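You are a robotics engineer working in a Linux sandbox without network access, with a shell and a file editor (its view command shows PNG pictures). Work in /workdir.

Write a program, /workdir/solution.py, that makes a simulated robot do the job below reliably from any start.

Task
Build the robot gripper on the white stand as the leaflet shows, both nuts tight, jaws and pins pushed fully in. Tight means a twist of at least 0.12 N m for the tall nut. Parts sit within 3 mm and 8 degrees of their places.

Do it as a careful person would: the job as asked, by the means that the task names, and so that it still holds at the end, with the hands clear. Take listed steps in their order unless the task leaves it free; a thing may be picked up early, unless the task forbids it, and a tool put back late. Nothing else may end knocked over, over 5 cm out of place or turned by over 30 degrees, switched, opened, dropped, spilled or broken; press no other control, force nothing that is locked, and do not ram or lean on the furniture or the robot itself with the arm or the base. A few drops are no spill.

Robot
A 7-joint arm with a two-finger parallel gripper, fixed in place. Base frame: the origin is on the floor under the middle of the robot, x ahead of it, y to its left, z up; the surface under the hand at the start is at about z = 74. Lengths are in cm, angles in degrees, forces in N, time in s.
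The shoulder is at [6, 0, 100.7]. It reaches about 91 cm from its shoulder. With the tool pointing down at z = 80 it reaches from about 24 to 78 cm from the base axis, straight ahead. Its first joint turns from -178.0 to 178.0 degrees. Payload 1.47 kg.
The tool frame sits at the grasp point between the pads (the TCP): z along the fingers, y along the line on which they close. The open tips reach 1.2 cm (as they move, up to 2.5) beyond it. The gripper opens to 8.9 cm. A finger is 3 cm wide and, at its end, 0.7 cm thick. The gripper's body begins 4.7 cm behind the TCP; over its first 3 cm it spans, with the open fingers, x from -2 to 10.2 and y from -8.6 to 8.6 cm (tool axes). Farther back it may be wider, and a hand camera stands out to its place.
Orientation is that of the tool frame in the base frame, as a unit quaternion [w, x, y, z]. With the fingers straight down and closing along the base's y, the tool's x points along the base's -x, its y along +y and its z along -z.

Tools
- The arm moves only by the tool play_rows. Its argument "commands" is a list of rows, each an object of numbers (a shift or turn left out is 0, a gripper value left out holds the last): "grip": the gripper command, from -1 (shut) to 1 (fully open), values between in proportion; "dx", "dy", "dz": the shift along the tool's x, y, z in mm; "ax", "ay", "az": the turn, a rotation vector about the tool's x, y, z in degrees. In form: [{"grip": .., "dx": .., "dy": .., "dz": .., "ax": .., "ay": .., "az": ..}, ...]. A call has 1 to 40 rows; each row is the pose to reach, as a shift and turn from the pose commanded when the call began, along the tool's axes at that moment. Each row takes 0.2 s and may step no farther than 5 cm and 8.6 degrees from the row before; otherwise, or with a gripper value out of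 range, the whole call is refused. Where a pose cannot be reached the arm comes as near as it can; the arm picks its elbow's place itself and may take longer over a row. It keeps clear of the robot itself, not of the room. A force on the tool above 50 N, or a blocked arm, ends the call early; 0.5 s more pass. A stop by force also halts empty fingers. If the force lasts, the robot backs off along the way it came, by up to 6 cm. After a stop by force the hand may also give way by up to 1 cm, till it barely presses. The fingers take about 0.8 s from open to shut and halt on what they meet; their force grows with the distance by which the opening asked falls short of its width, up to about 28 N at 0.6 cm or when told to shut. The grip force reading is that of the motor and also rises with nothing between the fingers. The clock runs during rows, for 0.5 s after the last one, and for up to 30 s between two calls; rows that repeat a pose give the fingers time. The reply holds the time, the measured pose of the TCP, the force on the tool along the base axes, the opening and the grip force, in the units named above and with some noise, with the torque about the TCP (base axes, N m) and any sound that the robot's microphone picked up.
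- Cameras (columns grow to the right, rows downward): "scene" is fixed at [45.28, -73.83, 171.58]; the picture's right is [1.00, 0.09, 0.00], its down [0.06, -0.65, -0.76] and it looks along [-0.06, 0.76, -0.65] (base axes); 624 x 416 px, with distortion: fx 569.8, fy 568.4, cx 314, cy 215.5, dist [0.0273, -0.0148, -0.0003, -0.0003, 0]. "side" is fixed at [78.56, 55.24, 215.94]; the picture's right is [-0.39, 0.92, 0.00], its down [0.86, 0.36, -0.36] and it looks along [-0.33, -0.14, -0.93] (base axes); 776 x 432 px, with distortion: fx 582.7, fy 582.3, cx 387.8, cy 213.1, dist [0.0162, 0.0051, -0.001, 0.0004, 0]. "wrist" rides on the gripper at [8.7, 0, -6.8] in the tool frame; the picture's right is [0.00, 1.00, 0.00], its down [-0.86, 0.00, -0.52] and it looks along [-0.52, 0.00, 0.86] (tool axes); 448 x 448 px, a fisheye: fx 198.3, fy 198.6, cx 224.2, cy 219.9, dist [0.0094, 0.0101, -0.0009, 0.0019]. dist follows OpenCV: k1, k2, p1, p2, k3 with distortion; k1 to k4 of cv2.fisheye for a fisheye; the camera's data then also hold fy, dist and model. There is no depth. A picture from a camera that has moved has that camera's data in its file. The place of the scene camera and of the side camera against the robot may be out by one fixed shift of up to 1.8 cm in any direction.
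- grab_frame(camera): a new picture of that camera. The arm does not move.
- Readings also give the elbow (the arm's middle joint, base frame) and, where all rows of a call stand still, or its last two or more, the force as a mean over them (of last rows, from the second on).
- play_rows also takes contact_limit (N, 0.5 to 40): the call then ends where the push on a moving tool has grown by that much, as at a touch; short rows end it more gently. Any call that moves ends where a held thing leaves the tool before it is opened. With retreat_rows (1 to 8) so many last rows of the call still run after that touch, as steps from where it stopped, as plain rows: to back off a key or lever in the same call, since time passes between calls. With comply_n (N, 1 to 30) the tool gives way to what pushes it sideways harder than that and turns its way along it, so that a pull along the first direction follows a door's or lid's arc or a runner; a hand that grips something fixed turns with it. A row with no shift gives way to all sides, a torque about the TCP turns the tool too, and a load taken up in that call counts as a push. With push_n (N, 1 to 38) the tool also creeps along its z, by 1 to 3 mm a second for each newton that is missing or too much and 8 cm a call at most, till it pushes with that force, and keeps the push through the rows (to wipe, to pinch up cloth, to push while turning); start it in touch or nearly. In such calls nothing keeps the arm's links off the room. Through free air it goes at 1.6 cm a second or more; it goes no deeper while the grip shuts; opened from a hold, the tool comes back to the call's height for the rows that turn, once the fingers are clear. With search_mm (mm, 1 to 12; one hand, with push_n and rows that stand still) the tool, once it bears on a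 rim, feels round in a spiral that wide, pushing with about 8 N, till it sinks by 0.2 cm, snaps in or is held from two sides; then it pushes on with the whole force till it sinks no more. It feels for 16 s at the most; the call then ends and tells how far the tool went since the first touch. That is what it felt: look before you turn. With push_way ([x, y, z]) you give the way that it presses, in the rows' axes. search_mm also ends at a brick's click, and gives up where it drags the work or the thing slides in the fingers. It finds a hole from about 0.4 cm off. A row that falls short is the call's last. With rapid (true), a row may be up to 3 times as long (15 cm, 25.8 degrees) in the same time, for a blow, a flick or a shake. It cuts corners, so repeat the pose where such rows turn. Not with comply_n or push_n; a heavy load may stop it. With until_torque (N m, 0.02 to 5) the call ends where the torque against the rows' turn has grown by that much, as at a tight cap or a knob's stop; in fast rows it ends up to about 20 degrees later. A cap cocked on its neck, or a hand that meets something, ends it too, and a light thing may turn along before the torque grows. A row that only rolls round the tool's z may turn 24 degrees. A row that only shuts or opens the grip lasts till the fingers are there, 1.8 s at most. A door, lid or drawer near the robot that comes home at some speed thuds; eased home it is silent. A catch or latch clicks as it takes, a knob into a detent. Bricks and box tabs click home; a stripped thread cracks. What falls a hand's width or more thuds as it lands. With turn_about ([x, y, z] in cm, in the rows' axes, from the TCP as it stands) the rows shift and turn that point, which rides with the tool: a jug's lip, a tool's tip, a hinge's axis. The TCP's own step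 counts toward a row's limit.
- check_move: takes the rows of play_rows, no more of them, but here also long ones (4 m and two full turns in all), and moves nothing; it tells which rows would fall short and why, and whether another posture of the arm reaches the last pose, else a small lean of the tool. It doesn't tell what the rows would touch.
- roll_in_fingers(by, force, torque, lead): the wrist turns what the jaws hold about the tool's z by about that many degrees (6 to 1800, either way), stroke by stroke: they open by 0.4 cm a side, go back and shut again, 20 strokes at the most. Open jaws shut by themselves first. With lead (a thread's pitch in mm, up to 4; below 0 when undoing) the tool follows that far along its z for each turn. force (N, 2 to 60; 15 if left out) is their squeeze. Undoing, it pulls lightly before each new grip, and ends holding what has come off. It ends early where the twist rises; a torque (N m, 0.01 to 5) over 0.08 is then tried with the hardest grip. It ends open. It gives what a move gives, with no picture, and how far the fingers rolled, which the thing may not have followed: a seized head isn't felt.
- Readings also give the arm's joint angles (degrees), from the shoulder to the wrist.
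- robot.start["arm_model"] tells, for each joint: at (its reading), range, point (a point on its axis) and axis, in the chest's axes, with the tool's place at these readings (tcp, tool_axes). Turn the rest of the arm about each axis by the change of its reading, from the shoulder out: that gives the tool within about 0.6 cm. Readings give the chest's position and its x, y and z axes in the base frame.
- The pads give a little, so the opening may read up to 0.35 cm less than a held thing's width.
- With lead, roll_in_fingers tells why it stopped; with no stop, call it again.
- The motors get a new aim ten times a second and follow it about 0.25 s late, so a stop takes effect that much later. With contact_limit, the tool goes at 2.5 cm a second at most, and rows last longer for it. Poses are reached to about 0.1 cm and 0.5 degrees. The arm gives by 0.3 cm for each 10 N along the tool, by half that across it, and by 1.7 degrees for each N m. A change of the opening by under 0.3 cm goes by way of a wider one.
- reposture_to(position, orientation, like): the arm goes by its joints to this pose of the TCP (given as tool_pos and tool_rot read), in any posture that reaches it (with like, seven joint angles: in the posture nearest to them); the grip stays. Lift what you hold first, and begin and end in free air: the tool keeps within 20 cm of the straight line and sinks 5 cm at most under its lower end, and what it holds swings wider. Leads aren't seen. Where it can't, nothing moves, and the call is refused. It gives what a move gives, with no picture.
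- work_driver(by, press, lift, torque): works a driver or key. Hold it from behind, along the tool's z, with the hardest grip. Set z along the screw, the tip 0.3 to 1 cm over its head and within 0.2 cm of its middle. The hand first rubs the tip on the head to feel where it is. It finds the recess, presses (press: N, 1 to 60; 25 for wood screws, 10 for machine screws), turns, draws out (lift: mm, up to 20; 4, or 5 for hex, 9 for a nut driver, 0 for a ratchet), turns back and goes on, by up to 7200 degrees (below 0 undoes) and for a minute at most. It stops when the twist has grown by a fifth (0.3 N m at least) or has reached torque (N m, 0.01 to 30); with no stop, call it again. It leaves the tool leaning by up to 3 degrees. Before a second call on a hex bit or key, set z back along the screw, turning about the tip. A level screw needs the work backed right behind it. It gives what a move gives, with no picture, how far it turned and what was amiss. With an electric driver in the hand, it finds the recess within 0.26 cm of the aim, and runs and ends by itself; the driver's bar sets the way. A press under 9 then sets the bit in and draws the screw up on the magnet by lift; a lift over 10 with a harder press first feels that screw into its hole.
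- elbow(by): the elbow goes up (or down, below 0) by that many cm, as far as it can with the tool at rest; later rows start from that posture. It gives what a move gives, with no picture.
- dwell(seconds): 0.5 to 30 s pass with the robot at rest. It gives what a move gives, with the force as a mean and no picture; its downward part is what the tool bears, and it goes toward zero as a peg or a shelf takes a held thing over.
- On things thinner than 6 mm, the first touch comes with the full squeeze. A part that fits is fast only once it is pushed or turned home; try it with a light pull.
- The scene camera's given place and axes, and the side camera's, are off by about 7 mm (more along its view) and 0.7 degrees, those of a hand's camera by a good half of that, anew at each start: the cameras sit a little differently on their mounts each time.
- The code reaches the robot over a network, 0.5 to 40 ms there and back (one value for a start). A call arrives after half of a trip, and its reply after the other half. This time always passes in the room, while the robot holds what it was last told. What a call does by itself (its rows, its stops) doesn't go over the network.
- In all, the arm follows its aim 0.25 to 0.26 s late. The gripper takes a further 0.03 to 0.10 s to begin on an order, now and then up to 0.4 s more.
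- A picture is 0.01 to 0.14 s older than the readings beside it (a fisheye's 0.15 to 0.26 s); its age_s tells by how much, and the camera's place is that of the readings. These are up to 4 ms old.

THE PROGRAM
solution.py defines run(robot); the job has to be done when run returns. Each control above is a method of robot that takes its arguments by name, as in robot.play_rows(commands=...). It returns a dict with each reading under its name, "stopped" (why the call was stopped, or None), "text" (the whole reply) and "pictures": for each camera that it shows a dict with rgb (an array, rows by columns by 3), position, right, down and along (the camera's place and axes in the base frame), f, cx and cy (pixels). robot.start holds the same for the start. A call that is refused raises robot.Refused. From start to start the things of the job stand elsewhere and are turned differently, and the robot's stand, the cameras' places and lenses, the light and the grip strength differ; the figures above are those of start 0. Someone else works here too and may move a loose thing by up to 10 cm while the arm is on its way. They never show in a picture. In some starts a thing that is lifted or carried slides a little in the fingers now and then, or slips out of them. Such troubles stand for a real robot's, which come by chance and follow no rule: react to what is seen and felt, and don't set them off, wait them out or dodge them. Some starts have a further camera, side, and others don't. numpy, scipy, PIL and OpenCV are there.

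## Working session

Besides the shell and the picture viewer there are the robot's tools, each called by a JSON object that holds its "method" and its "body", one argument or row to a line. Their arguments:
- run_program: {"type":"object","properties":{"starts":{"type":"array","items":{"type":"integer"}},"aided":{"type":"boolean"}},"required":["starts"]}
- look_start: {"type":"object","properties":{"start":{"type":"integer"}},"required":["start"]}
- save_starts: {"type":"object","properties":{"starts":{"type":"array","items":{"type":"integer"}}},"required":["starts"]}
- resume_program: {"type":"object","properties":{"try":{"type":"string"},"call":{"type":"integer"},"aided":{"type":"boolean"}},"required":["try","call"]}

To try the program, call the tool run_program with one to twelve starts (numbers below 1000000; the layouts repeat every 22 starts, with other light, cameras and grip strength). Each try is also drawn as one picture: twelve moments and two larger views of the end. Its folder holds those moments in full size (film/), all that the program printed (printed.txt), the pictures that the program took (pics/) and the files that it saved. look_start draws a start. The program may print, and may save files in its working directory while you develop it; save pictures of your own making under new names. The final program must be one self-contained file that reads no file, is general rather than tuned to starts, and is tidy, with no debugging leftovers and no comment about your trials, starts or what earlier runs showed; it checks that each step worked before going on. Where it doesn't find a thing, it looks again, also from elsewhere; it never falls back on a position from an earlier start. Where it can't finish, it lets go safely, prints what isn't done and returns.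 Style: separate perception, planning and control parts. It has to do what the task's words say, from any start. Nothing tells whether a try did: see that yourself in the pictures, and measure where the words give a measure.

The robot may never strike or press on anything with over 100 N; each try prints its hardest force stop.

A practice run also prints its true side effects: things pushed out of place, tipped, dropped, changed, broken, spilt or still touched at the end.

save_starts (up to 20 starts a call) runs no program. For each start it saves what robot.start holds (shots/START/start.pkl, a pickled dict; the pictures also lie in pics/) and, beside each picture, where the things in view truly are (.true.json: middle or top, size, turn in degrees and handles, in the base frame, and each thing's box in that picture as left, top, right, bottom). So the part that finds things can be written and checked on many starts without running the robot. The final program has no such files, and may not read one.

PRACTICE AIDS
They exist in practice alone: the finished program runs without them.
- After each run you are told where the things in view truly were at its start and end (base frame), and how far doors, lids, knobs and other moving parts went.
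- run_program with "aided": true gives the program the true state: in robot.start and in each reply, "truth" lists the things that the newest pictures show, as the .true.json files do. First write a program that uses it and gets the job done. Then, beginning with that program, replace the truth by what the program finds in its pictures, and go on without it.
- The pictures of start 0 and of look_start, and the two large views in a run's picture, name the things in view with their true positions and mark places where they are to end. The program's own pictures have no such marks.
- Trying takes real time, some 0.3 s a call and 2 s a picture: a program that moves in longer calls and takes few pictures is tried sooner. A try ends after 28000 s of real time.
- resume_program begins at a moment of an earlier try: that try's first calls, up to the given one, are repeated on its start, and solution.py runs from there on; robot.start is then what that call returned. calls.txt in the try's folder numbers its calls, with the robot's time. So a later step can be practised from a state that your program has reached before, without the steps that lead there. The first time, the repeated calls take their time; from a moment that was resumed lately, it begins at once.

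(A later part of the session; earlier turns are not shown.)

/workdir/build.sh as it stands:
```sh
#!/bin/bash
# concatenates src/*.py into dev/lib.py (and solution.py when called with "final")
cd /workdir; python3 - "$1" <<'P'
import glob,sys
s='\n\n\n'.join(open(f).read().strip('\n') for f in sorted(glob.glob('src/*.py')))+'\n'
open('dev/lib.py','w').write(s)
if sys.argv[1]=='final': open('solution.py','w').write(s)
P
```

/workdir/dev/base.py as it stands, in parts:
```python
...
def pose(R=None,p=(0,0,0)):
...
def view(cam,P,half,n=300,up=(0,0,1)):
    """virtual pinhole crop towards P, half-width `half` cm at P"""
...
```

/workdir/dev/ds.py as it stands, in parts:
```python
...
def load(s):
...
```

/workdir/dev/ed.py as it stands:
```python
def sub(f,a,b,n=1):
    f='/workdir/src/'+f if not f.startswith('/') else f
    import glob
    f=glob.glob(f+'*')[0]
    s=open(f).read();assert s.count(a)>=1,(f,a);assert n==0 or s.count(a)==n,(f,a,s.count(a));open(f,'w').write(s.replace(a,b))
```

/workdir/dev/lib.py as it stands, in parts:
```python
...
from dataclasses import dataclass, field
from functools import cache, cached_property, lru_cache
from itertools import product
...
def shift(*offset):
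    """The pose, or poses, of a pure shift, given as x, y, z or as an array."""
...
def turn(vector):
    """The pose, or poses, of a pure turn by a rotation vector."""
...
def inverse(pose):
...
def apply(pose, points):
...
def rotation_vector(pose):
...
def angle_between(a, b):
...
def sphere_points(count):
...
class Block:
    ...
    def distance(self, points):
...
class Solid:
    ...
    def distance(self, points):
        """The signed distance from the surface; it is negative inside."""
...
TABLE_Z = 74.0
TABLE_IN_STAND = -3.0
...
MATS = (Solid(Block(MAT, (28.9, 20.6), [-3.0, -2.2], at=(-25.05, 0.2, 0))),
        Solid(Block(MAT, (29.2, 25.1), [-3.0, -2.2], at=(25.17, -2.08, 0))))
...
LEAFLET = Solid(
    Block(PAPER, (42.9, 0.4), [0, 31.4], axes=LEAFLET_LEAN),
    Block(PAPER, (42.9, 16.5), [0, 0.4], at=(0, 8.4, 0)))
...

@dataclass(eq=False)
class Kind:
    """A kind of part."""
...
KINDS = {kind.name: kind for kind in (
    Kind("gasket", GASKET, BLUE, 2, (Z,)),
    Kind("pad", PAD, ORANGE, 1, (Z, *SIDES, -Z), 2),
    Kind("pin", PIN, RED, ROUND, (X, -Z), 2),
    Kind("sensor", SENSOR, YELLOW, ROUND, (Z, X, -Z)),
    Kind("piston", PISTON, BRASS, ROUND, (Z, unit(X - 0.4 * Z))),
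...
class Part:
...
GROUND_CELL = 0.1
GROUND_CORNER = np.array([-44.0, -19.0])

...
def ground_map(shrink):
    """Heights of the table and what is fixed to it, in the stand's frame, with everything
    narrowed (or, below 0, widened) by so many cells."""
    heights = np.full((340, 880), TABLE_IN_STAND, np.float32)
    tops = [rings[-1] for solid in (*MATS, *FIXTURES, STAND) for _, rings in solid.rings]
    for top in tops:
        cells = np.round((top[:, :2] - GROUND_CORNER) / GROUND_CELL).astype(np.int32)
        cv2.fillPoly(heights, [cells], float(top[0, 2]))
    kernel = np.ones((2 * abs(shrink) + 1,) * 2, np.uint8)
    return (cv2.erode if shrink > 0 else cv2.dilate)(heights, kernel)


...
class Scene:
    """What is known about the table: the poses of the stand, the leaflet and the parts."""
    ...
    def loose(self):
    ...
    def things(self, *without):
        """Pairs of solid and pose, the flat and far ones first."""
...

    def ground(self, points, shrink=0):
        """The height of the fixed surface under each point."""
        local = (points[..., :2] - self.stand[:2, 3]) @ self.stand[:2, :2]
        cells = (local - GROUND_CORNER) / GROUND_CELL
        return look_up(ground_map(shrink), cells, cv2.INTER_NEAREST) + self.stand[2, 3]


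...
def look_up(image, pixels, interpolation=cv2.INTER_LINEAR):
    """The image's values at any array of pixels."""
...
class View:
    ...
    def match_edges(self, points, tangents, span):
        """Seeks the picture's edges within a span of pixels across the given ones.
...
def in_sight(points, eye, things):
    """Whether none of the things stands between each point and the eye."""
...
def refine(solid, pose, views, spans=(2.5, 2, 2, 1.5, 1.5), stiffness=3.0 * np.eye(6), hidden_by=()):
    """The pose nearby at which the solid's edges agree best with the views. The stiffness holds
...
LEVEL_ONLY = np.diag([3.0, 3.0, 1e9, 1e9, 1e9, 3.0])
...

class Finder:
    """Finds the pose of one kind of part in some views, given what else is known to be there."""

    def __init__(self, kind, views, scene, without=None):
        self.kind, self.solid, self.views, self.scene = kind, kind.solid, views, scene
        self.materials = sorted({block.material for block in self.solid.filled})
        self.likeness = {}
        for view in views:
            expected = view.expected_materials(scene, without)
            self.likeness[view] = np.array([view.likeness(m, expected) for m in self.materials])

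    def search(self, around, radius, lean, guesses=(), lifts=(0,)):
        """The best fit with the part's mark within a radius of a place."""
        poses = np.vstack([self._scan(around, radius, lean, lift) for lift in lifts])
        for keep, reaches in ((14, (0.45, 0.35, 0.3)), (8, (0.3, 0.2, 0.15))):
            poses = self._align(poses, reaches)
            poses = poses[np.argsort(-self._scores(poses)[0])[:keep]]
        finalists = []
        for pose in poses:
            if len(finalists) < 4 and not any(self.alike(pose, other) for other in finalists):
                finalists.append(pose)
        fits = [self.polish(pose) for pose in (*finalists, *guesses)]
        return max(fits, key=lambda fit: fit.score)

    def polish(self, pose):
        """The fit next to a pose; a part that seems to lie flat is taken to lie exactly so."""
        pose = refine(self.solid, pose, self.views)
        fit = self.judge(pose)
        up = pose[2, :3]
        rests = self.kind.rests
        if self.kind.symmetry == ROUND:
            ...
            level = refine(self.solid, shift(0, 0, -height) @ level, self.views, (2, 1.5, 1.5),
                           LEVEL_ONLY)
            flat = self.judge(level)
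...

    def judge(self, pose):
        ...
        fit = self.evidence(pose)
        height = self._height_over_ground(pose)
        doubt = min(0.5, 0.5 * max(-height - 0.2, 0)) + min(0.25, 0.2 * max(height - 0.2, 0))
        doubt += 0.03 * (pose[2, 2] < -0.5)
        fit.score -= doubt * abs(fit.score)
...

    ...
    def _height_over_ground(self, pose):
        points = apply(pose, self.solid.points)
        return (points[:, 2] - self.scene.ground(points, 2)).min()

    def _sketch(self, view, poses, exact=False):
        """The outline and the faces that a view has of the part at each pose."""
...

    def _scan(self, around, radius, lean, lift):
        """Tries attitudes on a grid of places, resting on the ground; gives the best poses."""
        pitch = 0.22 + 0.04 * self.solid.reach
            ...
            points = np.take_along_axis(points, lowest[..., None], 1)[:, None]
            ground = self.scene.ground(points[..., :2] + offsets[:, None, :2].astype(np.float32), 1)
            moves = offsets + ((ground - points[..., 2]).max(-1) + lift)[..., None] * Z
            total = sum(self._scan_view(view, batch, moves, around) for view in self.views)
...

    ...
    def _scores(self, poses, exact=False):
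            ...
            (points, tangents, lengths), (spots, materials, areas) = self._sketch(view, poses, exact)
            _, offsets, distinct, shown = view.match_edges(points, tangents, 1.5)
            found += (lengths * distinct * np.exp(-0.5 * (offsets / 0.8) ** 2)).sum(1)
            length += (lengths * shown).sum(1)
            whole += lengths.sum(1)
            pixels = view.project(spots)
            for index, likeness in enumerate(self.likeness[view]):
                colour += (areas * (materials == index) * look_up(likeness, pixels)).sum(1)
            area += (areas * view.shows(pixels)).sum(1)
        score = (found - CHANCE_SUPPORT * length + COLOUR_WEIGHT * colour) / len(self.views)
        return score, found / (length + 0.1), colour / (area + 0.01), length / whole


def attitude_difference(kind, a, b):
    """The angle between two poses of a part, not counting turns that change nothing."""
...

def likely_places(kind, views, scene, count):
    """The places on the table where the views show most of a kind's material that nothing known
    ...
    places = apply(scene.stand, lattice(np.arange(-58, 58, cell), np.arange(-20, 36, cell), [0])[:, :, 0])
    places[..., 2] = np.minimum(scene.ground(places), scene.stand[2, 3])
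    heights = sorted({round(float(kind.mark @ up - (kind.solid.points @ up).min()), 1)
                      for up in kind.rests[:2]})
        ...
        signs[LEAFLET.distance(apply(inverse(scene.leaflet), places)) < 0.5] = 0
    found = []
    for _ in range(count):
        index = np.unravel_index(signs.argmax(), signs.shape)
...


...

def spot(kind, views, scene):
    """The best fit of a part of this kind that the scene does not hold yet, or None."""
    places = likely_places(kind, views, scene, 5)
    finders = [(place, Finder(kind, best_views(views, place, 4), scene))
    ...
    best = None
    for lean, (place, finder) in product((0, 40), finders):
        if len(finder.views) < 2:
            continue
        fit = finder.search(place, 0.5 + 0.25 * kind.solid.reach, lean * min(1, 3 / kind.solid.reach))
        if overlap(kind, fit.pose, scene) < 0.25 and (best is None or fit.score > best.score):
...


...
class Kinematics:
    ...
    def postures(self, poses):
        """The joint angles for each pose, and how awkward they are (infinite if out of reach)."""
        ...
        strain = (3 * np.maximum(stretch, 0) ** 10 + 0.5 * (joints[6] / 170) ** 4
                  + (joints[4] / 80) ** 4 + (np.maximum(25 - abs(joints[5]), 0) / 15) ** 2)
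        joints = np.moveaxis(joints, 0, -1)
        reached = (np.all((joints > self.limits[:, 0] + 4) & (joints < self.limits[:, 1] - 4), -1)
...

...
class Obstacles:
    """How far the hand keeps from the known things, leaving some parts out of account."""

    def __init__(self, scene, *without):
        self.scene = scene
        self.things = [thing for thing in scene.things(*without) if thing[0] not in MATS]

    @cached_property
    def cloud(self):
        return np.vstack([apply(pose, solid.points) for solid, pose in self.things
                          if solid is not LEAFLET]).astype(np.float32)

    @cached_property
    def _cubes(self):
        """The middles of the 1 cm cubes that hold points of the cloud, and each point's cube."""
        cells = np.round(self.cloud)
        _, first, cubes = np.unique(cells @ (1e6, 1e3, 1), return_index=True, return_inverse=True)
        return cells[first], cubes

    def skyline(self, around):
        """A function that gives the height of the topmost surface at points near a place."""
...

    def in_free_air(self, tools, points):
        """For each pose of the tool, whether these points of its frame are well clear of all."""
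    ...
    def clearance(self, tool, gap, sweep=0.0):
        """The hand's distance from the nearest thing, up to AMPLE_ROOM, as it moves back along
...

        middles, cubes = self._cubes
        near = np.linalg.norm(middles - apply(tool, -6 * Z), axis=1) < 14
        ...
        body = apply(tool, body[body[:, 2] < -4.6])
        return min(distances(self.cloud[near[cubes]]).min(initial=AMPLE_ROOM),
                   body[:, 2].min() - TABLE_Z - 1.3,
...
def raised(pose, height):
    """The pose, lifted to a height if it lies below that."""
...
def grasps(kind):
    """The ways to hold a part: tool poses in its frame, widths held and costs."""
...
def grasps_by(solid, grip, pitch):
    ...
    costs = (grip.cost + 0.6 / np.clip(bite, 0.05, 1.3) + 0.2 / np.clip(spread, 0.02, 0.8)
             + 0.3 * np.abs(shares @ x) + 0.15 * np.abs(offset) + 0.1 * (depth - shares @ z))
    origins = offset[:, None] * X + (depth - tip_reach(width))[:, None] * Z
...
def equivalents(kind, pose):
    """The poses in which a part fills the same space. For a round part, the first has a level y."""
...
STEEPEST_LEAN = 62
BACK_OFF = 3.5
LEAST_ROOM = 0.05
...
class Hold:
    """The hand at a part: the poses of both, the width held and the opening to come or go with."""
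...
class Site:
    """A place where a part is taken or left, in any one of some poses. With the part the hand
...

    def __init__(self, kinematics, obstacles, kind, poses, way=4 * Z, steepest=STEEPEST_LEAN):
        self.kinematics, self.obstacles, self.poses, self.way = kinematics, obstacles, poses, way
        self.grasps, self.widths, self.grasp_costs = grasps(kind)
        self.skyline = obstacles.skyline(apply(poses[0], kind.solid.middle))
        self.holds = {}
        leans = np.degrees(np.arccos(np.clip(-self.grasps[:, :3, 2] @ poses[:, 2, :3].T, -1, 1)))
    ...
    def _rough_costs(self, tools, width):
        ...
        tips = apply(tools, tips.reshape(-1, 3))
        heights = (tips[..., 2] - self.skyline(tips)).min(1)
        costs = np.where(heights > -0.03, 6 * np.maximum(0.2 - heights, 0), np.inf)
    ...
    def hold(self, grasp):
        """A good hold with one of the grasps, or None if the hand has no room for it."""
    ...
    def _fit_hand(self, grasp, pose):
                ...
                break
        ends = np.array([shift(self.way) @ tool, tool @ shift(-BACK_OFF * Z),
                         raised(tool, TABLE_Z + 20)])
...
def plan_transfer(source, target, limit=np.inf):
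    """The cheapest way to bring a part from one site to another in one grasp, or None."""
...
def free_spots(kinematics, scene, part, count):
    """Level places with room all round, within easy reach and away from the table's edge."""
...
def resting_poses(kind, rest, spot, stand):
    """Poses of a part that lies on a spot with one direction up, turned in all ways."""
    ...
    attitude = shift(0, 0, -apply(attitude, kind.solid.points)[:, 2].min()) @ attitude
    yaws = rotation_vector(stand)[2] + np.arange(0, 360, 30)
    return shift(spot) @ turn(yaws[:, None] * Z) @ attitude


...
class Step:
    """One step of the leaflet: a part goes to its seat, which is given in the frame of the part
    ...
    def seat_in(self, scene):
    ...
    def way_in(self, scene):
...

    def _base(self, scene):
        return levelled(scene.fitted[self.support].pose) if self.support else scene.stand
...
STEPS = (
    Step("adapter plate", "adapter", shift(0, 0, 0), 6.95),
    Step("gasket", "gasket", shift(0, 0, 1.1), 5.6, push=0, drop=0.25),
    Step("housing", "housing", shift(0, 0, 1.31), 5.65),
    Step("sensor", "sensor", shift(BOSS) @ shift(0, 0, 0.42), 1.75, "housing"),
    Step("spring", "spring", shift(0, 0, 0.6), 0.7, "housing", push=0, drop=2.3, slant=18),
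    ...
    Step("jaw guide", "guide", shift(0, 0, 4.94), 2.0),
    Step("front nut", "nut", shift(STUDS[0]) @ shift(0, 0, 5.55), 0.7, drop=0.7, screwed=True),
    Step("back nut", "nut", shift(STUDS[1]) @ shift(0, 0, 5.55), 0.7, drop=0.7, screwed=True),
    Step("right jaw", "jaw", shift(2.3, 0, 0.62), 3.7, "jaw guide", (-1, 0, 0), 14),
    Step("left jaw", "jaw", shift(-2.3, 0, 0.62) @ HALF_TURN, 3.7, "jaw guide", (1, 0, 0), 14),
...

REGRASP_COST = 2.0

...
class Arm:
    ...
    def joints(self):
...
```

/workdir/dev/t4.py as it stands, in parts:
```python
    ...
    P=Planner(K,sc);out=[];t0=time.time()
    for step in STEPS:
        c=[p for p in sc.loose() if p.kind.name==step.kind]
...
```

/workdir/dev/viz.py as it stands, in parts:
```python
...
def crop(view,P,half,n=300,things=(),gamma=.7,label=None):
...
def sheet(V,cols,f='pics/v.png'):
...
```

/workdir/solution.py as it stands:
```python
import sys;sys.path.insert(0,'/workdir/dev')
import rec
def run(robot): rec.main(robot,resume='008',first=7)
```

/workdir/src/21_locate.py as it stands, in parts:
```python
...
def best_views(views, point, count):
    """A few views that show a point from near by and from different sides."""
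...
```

View /workdir/pics/v.png

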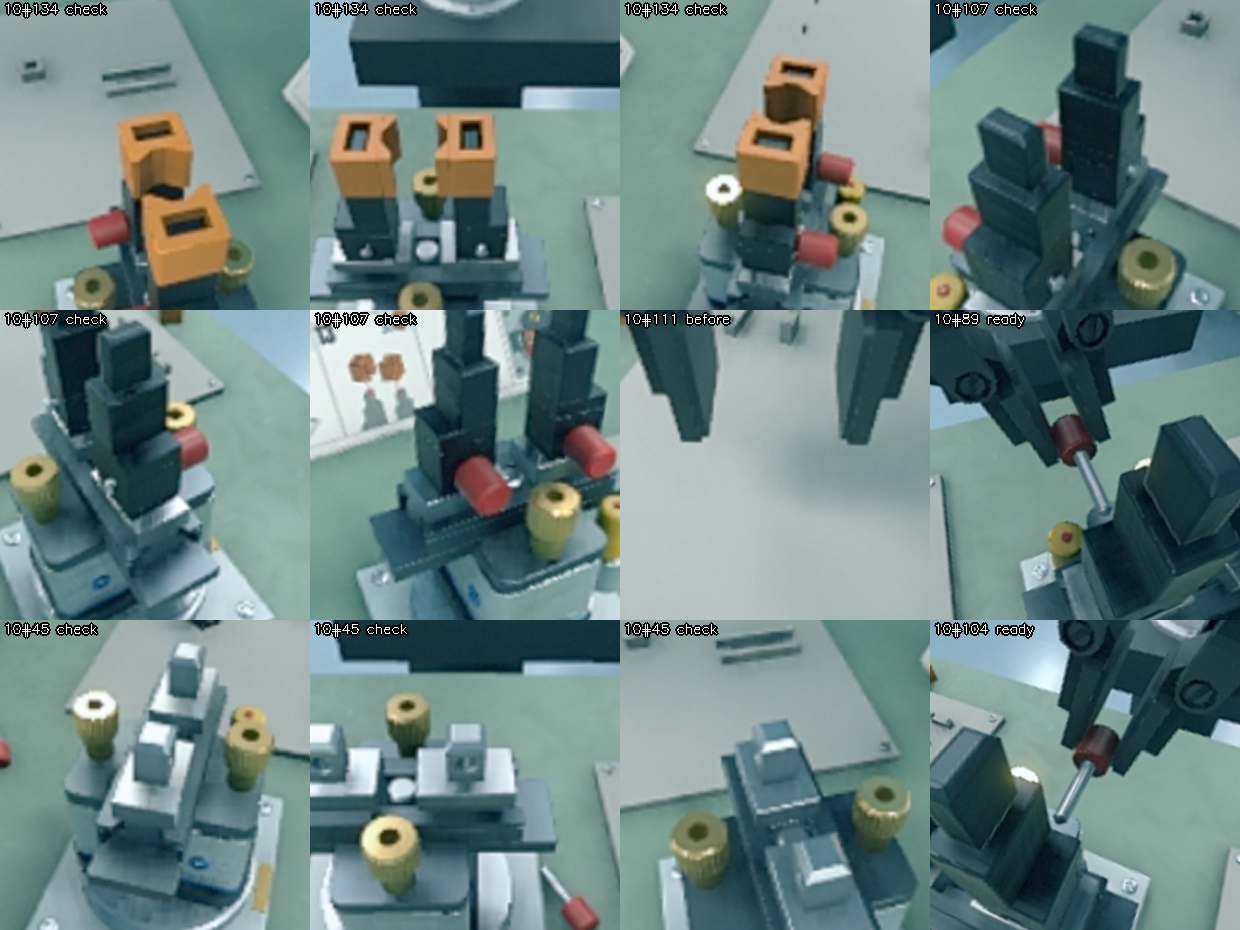

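```bash
cd /workdir/dev; python3 - <<'E'
from ed import sub
def between(f,a,b,new):
    import glob;f=glob.glob('/workdir/src/'+f+'*')[0];s=open(f).read();i=s.index(a);j=s.index(b,i) if b else len(s);open(f,'w').write(s[:i]+new+s[j:])
open('ed.py','a').write('''def between(f,a,b,new):
    import glob;f=glob.glob('/workdir/src/'+f+'*')[0];s=open(f).read();i=s.index(a);j=s.index(b,i) if b else len(s);open(f,'w').write(s[:i]+new+s[j:])
''')
# --- scene surface
sub('12_','np.array([-44.0, -19.0])','np.array([-60.0, -21.0])');sub('12_','(340, 880)','(580, 1200)')
between('12_','    def ground(self',None,'''    def cloud(self, *without):
        """Points all over the stand, the fixtures and the parts."""
        return np.vstack([apply(pose, solid.points) for solid, pose in self.things(*without)
                          if solid not in (*MATS, LEAFLET)]).astype(np.float32)

    def ground(self, points, shrink=0):
        """The height of the fixed surface under each point."""
        return self._heights(ground_map(shrink), points)

    def skyline(self, *without):
        """A function that gives the height of the topmost surface, parts included, at points."""
        heights, cloud = np.full_like(ground_map(0), TABLE_IN_STAND), self.cloud(*without)
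        cells = np.round(self._cells(cloud)).astype(int).T[::-1]
        np.maximum.at(heights.ravel(), np.ravel_multi_index(cells, heights.shape, "clip"),
                      cloud[:, 2] - self.stand[2, 3])
        heights = cv2.morphologyEx(heights, cv2.MORPH_CLOSE, np.ones((5, 5), np.uint8))
        return partial(self._heights, np.maximum(heights, ground_map(0)))

    def _cells(self, points):
        local = (points[..., :2] - self.stand[:2, 3]) @ self.stand[:2, :2]
        return (local - GROUND_CORNER) / GROUND_CELL

    def _heights(self, heights, points):
        return look_up(heights, self._cells(points), cv2.INTER_NEAREST) + self.stand[2, 3]
''')
sub('00_','lru_cache','lru_cache, partial')
between('30_','    def __init__(self, scene, *without):','    def in_free_air','''    def __init__(self, scene, *without):
        self.scene, self.without = scene, without
        self.things = [thing for thing in scene.things(*without) if thing[0] not in MATS]

    @cached_property
    def skyline(self):
        return self.scene.skyline(*self.without)

    @cached_property
    def _cubes(self):
        """Points on the things, the middles of the 1 cm cubes that hold them, and each point's cube."""
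        cloud = self.scene.cloud(*self.without)
        cells = np.round(cloud)
        _, first, cubes = np.unique(cells @ (1e6, 1e3, 1), return_index=True, return_inverse=True)
        return cloud, cells[first], cubes

''')
sub('30_','middles, cubes = self._cubes','cloud, middles, cubes = self._cubes');sub('30_','self.cloud[near','cloud[near')
sub('30_','+ (np.maximum(25 - abs(joints[5]), 0) / 15) ** 2)','+ (np.maximum(25 - abs(joints[5]), 0) / 15) ** 2\n                  + 1.5 * (joints[5] < 0))')
# --- finder
sub('21_','''        self.likeness = {}
''','''        self.others, self.skyline = scene.things(without), scene.skyline(without)
        self.likeness = {}
''')
sub('21_','guesses=(), lifts=(0,)):','guesses=()):')
sub('21_','''        poses = np.vstack([self._scan(around, radius, lean, lift) for lift in lifts])
''','''        supports = [partial(self.scene.ground, shrink=1)]
        under = around + 0.6 * self.solid.reach * sphere_points(30)
        if np.mean(self.skyline(under) > self.scene.ground(under) + 0.3) > 0.1:
            supports.append(self.skyline)
        poses = np.vstack([self._scan(around, radius, lean, support) for support in supports])
''')
sub('21_','''lean, lift):
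        """Tries attitudes on a grid of places, resting on the ground;''','''lean, support):
        """Tries attitudes on a grid of places, resting on a support;''')
sub('21_','self.scene.ground(points[..., :2] + offsets[:, None, :2].astype(np.float32), 1)','support(points[..., :2] + offsets[:, None, :2].astype(np.float32))')
sub('21_','((ground - points[..., 2]).max(-1) + lift)[..., None]','(ground - points[..., 2]).max(-1)[..., None]')
sub('21_','pose = refine(self.solid, pose, self.views)','pose = refine(self.solid, pose, self.views, hidden_by=self.others)')
sub('21_','                           LEVEL_ONLY)','                           LEVEL_ONLY, self.others)')
sub('21_','''        height = self._height_over_ground(pose)
        doubt = min(0.5, 0.5 * max(-height - 0.2, 0)) + min(0.25, 0.2 * max(height - 0.2, 0))
''','''        points = apply(pose, self.solid.points)
        sunk, afloat = -self._height_over_ground(pose), (points[:, 2] - self.skyline(points)).min()
        doubt = np.clip(0.5 * (sunk - 0.2), 0, 0.5) + np.clip(0.2 * (afloat - 0.2), 0, 0.25)
''')
sub('21_','''            _, offsets, distinct, shown = view.match_edges(points, tangents, 1.5)
''','''            whole += lengths.sum(1)
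            if exact:
                lengths = lengths * in_sight(points, view.eye, self.others)
                areas = areas * in_sight(spots, view.eye, self.others)
            _, offsets, distinct, shown = view.match_edges(points, tangents, 1.5)
''')
sub('21_','''            length += (lengths * shown).sum(1)
            whole += lengths.sum(1)
''','''            length += (lengths * shown).sum(1)
''')
sub('21_','''    places[..., 2] = np.minimum(scene.ground(places), scene.stand[2, 3])
''','''    places[..., 2] = cv2.medianBlur(np.float32(scene.skyline(*scene.loose())(places)), 5)
''')
sub('21_','def likely_places(kind, views, scene, count):','def likely_places(kind, views, scene, count, ruled_out):')
sub('21_','''    found = []
    for _ in range(count):''','''    for place in ruled_out:
        signs[np.linalg.norm(places[..., :2] - place[:2], axis=-1) < 2] = 0
    found = []
    for _ in range(count):''')
sub('21_','def spot(kind, views, scene):','def spot(kind, views, scene, ruled_out=()):');sub('21_','views, scene, 5)','views, scene, 5, ruled_out)')
sub('21_','''        fit = finder.search(place, 0.5 + 0.25 * kind.solid.reach, lean * min(1, 3 / kind.solid.reach))''','''        fit = finder.search(place, 0.5 + 0.25 * kind.solid.reach, lean)''')
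sub('21_','product((0, 40), finders)','product((0, usual_lean(kind)), finders)')
sub('21_','''class Finder:''','''def usual_lean(kind):
    """How far a part leans that rests on a mat's edge or the like."""
    return min(40, 120 / kind.solid.reach)


class Finder:''')
# --- sites
sub('31_','way=4 * Z, steepest=STEEPEST_LEAN):','way=4 * Z, steepest=STEEPEST_LEAN,\n                 choices=None):')
sub('31_','''self.grasp_costs = grasps(kind)
        self.skyline = obstacles.skyline(apply(poses[0], kind.solid.middle))
''','''self.grasp_costs = choices or grasps(kind)
''')
sub('31_','self.skyline(tips)','self.obstacles.skyline(tips)')
between('31_','        ends = np.array([shift(self.way)','@dataclass\nclass Transfer','''        if not prices:
            return None
        price, opening = min(prices)
        behind = tool @ shift(-BACK_OFF * Z)
        ends = np.array([shift(self.way) @ tool, behind, raised(tool, TABLE_Z + 20)])
        if (np.isinf(self.kinematics.postures(ends)[1]).any()
                or any(self.obstacles.clearance(shift(up * Z) @ behind, opening) < LEAST_ROOM for up in (2, 5))):
            return None
        return Hold(self.poses[pose], tool, width, opening, self.costs[grasp, pose] + price)


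''')
sub('31_','''    yaws = rotation_vector(stand)[2] + np.arange(0, 360, 30)
    return shift(spot) @ turn(yaws[:, None] * Z) @ attitude''','''    yaws = rotation_vector(stand)[2] + np.arange(0, 360, 30)
    poses = shift(spot) @ turn(yaws[:, None] * Z) @ attitude
    return poses if abs(rest[2]) == 1 or kind.symmetry == 1 else np.vstack([poses, poses @ turn(180 * Z)])''')
sub('31_','0.15 * np.abs(offset)','0.25 * np.abs(offset)')
between('32_','REGRASP_COST = 2.0',None,'''EASY_COST = 4.5
REGRASP_COST = 2.0


@dataclass
class Move:
    """What to do next: a part's transfer, to its seat or only to a better place on the table."""
    part: Part
    transfer: Transfer
    final: bool = False


class Planner:
    """Chooses the moves that bring the parts to their seats."""

    def __init__(self, kinematics, scene):
        self.kinematics, self.scene = kinematics, scene

    def next_move(self, step, part):
        """The move that brings a step's part to its seat, or else one that prepares for that."""
        seat_pose = step.seat_in(self.scene)
        for other in self._in_the_way(part, part.pose, 5 * Z) + self._in_the_way(
                part, seat_pose, -(step.travel + step.drop + 1) * step.way_in(self.scene)):
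            if transfer := self.set_aside(other):
                return Move(other, transfer)
        source, seat = self._source(part), self._seat(step, part)
        direct = plan_transfer(source, seat)
        if direct and (direct.cost < EASY_COST or step.has_begun(part, self.scene)):
            return Move(part, direct, True)
        if transfer := self._set_ready(part, source, seat, direct.cost if direct else np.inf):
            return Move(part, transfer)
        if direct:
            return Move(part, direct, True)
        if self._tilt(part.kind, part.pose) > 100 and (transfer := self.set_aside(part)):
            return Move(part, transfer)

        def nearness(other):
            return min(np.linalg.norm(other.middle - place) for place in (part.middle, seat_pose[:3, 3]))

        others = sorted((other for other in self.scene.loose() if other is not part), key=nearness)
        for other in [other for other in others if nearness(other) < 6 + other.kind.solid.reach] + [part]:
            if transfer := self.set_aside(other):
                return Move(other, transfer)
        return None

    def set_aside(self, part):
        """A transfer to a free spot that leaves the part as nearly upright as one grasp can."""
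        source = self._source(part)
        return next(filter(None, (plan_transfer(source, site) for site in self._free_sites(part))), None)

    def put_back(self, part, in_hand, width):
        """A hold with which the part in the hand can be left on a free spot."""
        choices = inverse(in_hand)[None], np.array([width]), np.zeros(1)
        return next(filter(None, (site.hold(0) for site in self._free_sites(part, choices=choices))), None)

    def will_be_walled_in(self, part):
        """Whether a part lies so near the stand that the growing gripper will hinder its taking."""
        if np.linalg.norm((part.middle - self.scene.stand[:3, 3])[:2]) > 10 + part.kind.solid.reach:
            return False
        later = Scene(self.scene.stand, self.scene.leaflet, [part])
        planner = Planner(self.kinematics, later)
        now = planner.set_aside(part)
        last = max(index for index, step in enumerate(STEPS) if step.kind == part.kind.name)
        for step in STEPS[:last]:
            later.fitted[step.title] = Part(KINDS[step.kind], step.seat_in(later))
            later.parts.append(later.fitted[step.title])
        then = planner.set_aside(part)
        return now is not None and (then is None or then.cost > now.cost + 1)

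    def _site(self, part, poses, **options):
        return Site(self.kinematics, Obstacles(self.scene, part), part.kind, poses, **options)

    def _source(self, part):
        return self._site(part, equivalents(part.kind, part.pose))

    def _seat(self, step, part):
        way = step.way_in(self.scene)
        poses = equivalents(part.kind, shift(-step.drop * way) @ step.seat_in(self.scene))
        site = self._site(part, poses, way=-(step.travel + 1) * way, steepest=1 if step.screwed else 50)
        if step.screwed:
            site.costs[np.abs(site.grasps[:, 0, 3]) > 0.01] = np.inf
        return site

    def _free_sites(self, part, **options):
        spots = list(free_spots(self.kinematics, self.scene, part, 2))
        for rest, spot in product(part.kind.rests, spots):
            yield self._site(part, resting_poses(part.kind, rest, spot, self.scene.stand), **options)

    def _set_ready(self, part, source, seat, limit):
        """A transfer to a free spot from where the part goes to its seat well under a cost limit."""
        for spot in free_spots(self.kinematics, self.scene, part, 2):
            poses = resting_poses(part.kind, part.kind.rests[0], spot, self.scene.stand)
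            while len(poses) and (first := plan_transfer(source, self._site(part, poses), limit + 1)):
                there = self._site(part, equivalents(part.kind, first.leave.part))
                if plan_transfer(there, seat, limit - REGRASP_COST):
                    return first
                poses = poses[[attitude_difference(part.kind, pose, first.leave.part) > 70 for pose in poses]]
        return None

    @staticmethod
    def _tilt(kind, pose):
        return abs(angle_between(pose[:3, 2], Z) - angle_between(kind.rests[0], Z))

    def _in_the_way(self, part, pose, way):
        """The loose parts that this one would upset if it moved from a pose along a way."""
        points = apply(pose, part.kind.solid.points[:300]) + np.linspace(0.1, 1, 10)[:, None, None] * way
        return [other for other in self.scene.loose() if other is not part
                and np.linalg.norm((other.middle - pose[:3, 3])[:2]) < 14
                and other.kind.solid.distance(apply(inverse(other.pose), points)).min() < -0.08]
''')
sub('32_','''    def _base(self, scene):''','''    def misfit(self, part, scene):
        """How far a part is short of its seat, how far beside its way there, and how far turned."""
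        seat, way = self.seat_in(scene), self.way_in(scene)
        offset = apply(seat, part.kind.solid.middle) - part.middle
        return (offset @ way, np.linalg.norm(np.cross(offset, way)),
                attitude_difference(part.kind, part.pose, seat))

    def is_seated(self, part, scene):
        short, beside, turned = self.misfit(part, scene)
        return abs(short) < 0.2 and beside < 0.3 and turned < 7

    def has_begun(self, part, scene):
        """Whether a part is on its way in."""
        short, beside, turned = self.misfit(part, scene)
        return -0.5 < short < self.travel + self.drop - 0.3 and beside < 0.4 and turned < 15

    def _base(self, scene):''')
sub('32_','2.3, 0, 0.62','2.28, 0, 0.62',2);sub('32_','shift(0, 0, 5.55), 0.7, drop=0.7','shift(0, 0, 5.6), 0.7, drop=0.65',2)
E
cd ..; ./build.sh; cd dev; (python3 t1.py 0 2 3 7 8 9 > /tmp/a.txt &  python3 t1.py 10 13 14 15 17 20 > /tmp/b.txt; wait); cat /tmp/a.txt /tmp/b.txt | grep -oE "^[0-9]+|[0-9]+s [0-9]{3}|[a-z]+ MISSING|[a-z]+ d([1-9]|0\.[4-9])[^|]*" | tr '\n' ' '; echo
sed -i 's/^    for step in STEPS:/    for p in sc.loose():\n        if P.will_be_walled_in(p):t=P.set_aside(p);out.append("W"+(desc(Move(p,t)) if t else "none"));p.pose=t.leave.part if t else p.pose\n    for step in STEPS:/' t4.py;  (python3 t4.py 0 2 3 7 8 9 > /tmp/a.txt &  python3 t4.py 10 13 14 15 17 20 > /tmp/b.txt; wait); cat /tmp/a.txt /tmp/b.txt | sed 's/ [0-2]\.[0-9]s//g'
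```

```text
0 17s 265 2 16s 282 3 14s 288 7 18s 288 8 17s 288 9 15s 289 10 15s 267 13 22s 277 14 22s 282 15 27s 283 17 14s 283 20 19s 296 
0 7s gasket c5.0 w7.8 l2/15 | *finger c5.6 w2.2 l30/60 | *pin c2.0 w1.4 l5/0 | *pad c3.4 w2.0 l28/30 | *pad c7.0 w2.0 l30/60
2 5s *finger c0.1 w2.1 l0/0 | *nut c4.7 w1.6 l30/30 | *nut c7.5 w1.6 l30/60 | *finger c2.5 w2.1 l24/30 | *pin c3.2 w1.4 l15/15 | *pin c2.4 w1.4 l1/15
3 10s gasket c5.1 w7.8 l2/15 | *spring c4.0 w3.0 l1/45 | *spring c6.8 w3.0 l30/60 | *pin c1.4 w1.4 l0/0 | *pad c3.7 w2.2 l43/30 | *pad c6.1 w2.2 l30/60
7 13s W*pin c3.5 w1.4 l0/0 | *guide c0.1 w3.2 l6/0 | *sensor c1.3 w1.5 l0/0 | *sensor c0.7 w1.5 l0/0 | *sensor c0.7 w1.5 l0/0 | *pin c0.5 w1.4 l0/0 | *pin c0.1 w1.4 l0/0 | *pin c0.1 w1.4 l0/0 | *pin c0.1 w1.4 l0/0 | *pad c5.4 w2.2 l30/60 | *pad c0.1 w2.2 l0/0 3.1s | *pad c5.3 w2.2 l30/60 | *pad c3.5 w2.0 l30/30
8 10s jaw guide NONE 1s | *nut c0.6 w1.6 l0/0 | *finger c0.1 w2.1 l0/0 | *finger c1.2 w2.2 l13/0 | *finger c6.6 w2.2 l60/30
9 7s *nut c0.9 w1.6 l15/15 | *nut c0.9 w1.6 l15/15 | *pad c3.5 w2.0 l31/30 | *pad c7.2 w2.0 l60/30
10 5s *finger c5.7 w2.1 l30/60 | *pin c7.2 w1.4 l30/30
13 8s W*jaw c0.2 w2.2 l0/0 | *pin c2.8 w1.4 l30/0 | *pad c0.0 w2.2 l0/0 | *pad c5.4 w2.2 l30/60
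14 13s W*jaw c0.2 w2.2 l0/0 | *finger c1.6 w2.1 l6/0 3.2s | *finger c0.0 w2.1 l0/0 | *finger c4.8 w2.1 l30/60
15 9s *adapter c4.5 w8.4 l11/0 | gasket c6.4 w7.8 l2/15 | *finger c0.2 w2.1 l0/0 | *finger c6.5 w2.1 l45/45 | left pin NONE 0s | *pad c0.0 w2.2 l0/0 | *pad c6.9 w2.2 l30/60
17 5s W*pin c3.2 w1.4 l8/15 | W*pin c2.6 w1.4 l1/15
20 7s *finger c5.5 w2.2 l30/60 | *pin c1.4 w1.4 l0/0 | *pin c2.0 w1.4 l0/0
```

```bash
cd /workdir
sed -n '/def search/,/def polish/p' src/21_locate.py; ./build.sh; cd dev; cat > t5.py <<'E'
from t1 import *
V=[]
for a in sys.argv[1:]:
    s,k=a.split(':');s=int(s);st,S,vs=load(s)
    stand,L,g,poses=pickle.load(open(f'../data/scene{s}.pkl','rb'));sc=Scene(stand,L)
    for p,T in zip(sc.parts,poses):p.pose=T
    for p in sc.parts:
        if p.kind.name==k:
            bv=best_views([v for t,v in vs],p.middle,2)
            V+=[crop(v,p.middle,6,250,[(p.kind.solid,p.pose)][:i],label=f'{a} {angle_between(p.pose[:3,2],Z):.0f} {apply(inverse(S),p.middle)[:2].round()}') for i,v in enumerate(bv)]
sheet(V,5)
E
python3 t5.py 7:sensor 7:pin 8:guide 15:pin 0:gasket 3:spring 2:nut
```

```text
    def search(self, around, radius, lean, guesses=()):
        """The best fit with the part's mark within a radius of a place."""
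        supports = [partial(self.scene.ground, shrink=1)]
        under = around + 0.6 * self.solid.reach * sphere_points(30)
        if np.mean(self.skyline(under) > self.scene.ground(under) + 0.3) > 0.1:
            supports.append(self.skyline)
        poses = np.vstack([self._scan(around, radius, lean, support) for support in supports])
        for keep, reaches in ((14, (0.45, 0.35, 0.3)), (8, (0.3, 0.2, 0.15))):
            poses = self._align(poses, reaches)
            poses = poses[np.argsort(-self._scores(poses)[0])[:keep]]
        finalists = []
        for pose in poses:
            if len(finalists) < 4 and not any(self.alike(pose, other) for other in finalists):
                finalists.append(pose)
        fits = [self.polish(pose) for pose in (*finalists, *guesses)]
        return max(fits, key=lambda fit: fit.score)

    def polish(self, pose):
```

View /workdir/pics/v.png

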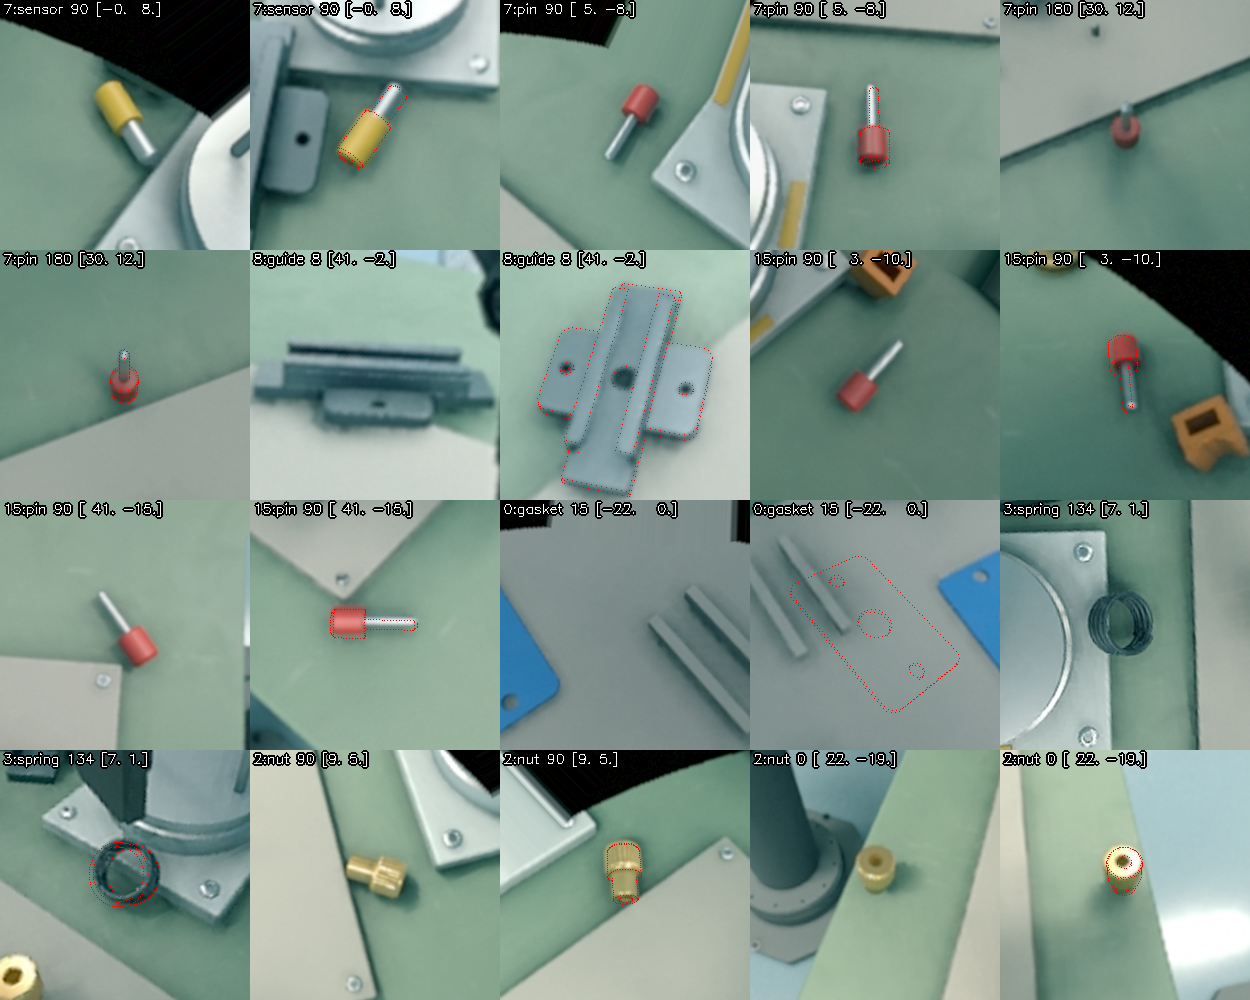

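```bash
cd /workdir && wc -l src/*.py dev/*.py && cat build.sh && ls runs | tail -30
```

```text
   112 src/00_head.py
   194 src/10_solids.py
   111 src/11_shapes.py
   109 src/12_kinds.py
   291 src/20_views.py
   288 src/21_locate.py
    64 src/22_bench.py
   190 src/30_kinematics.py
   199 src/31_grasps.py
   171 src/32_steps.py
   101 src/40_arm.py
   215 src/41_builder.py
    27 dev/ba.py
   114 dev/base.py
    12 dev/ds.py
     7 dev/ed.py
  2067 dev/lib.py
    30 dev/m1.py
    20 dev/m2.py
    63 dev/m3.py
    23 dev/m4.py
    41 dev/m5.py
    62 dev/rec.py
    12 dev/show.py
    19 dev/t1.py
    22 dev/t2.py
    17 dev/t3.py
    26 dev/t4.py
    11 dev/t5.py
     8 dev/truth.py
    32 dev/viz.py
  4658 total
#!/bin/bash
# concatenates src/*.py into dev/lib.py (and solution.py when called with "final")
cd /workdir; python3 - "$1" <<'P'
import glob,sys
s='\n\n\n'.join(open(f).read().strip('\n') for f in sorted(glob.glob('src/*.py')))+'\n'
open('dev/lib.py','w').write(s)
if sys.argv[1]=='final': open('solution.py','w').write(s)
P
003_start19
004_start19
005_start11
005_start6
006_start0
006_start10
006_start13
006_start14
006_start15
006_start17
006_start2
006_start20
006_start3
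006_start7
006_start8
006_start9
007_start10
008_start10
008_start9
009_start10
```

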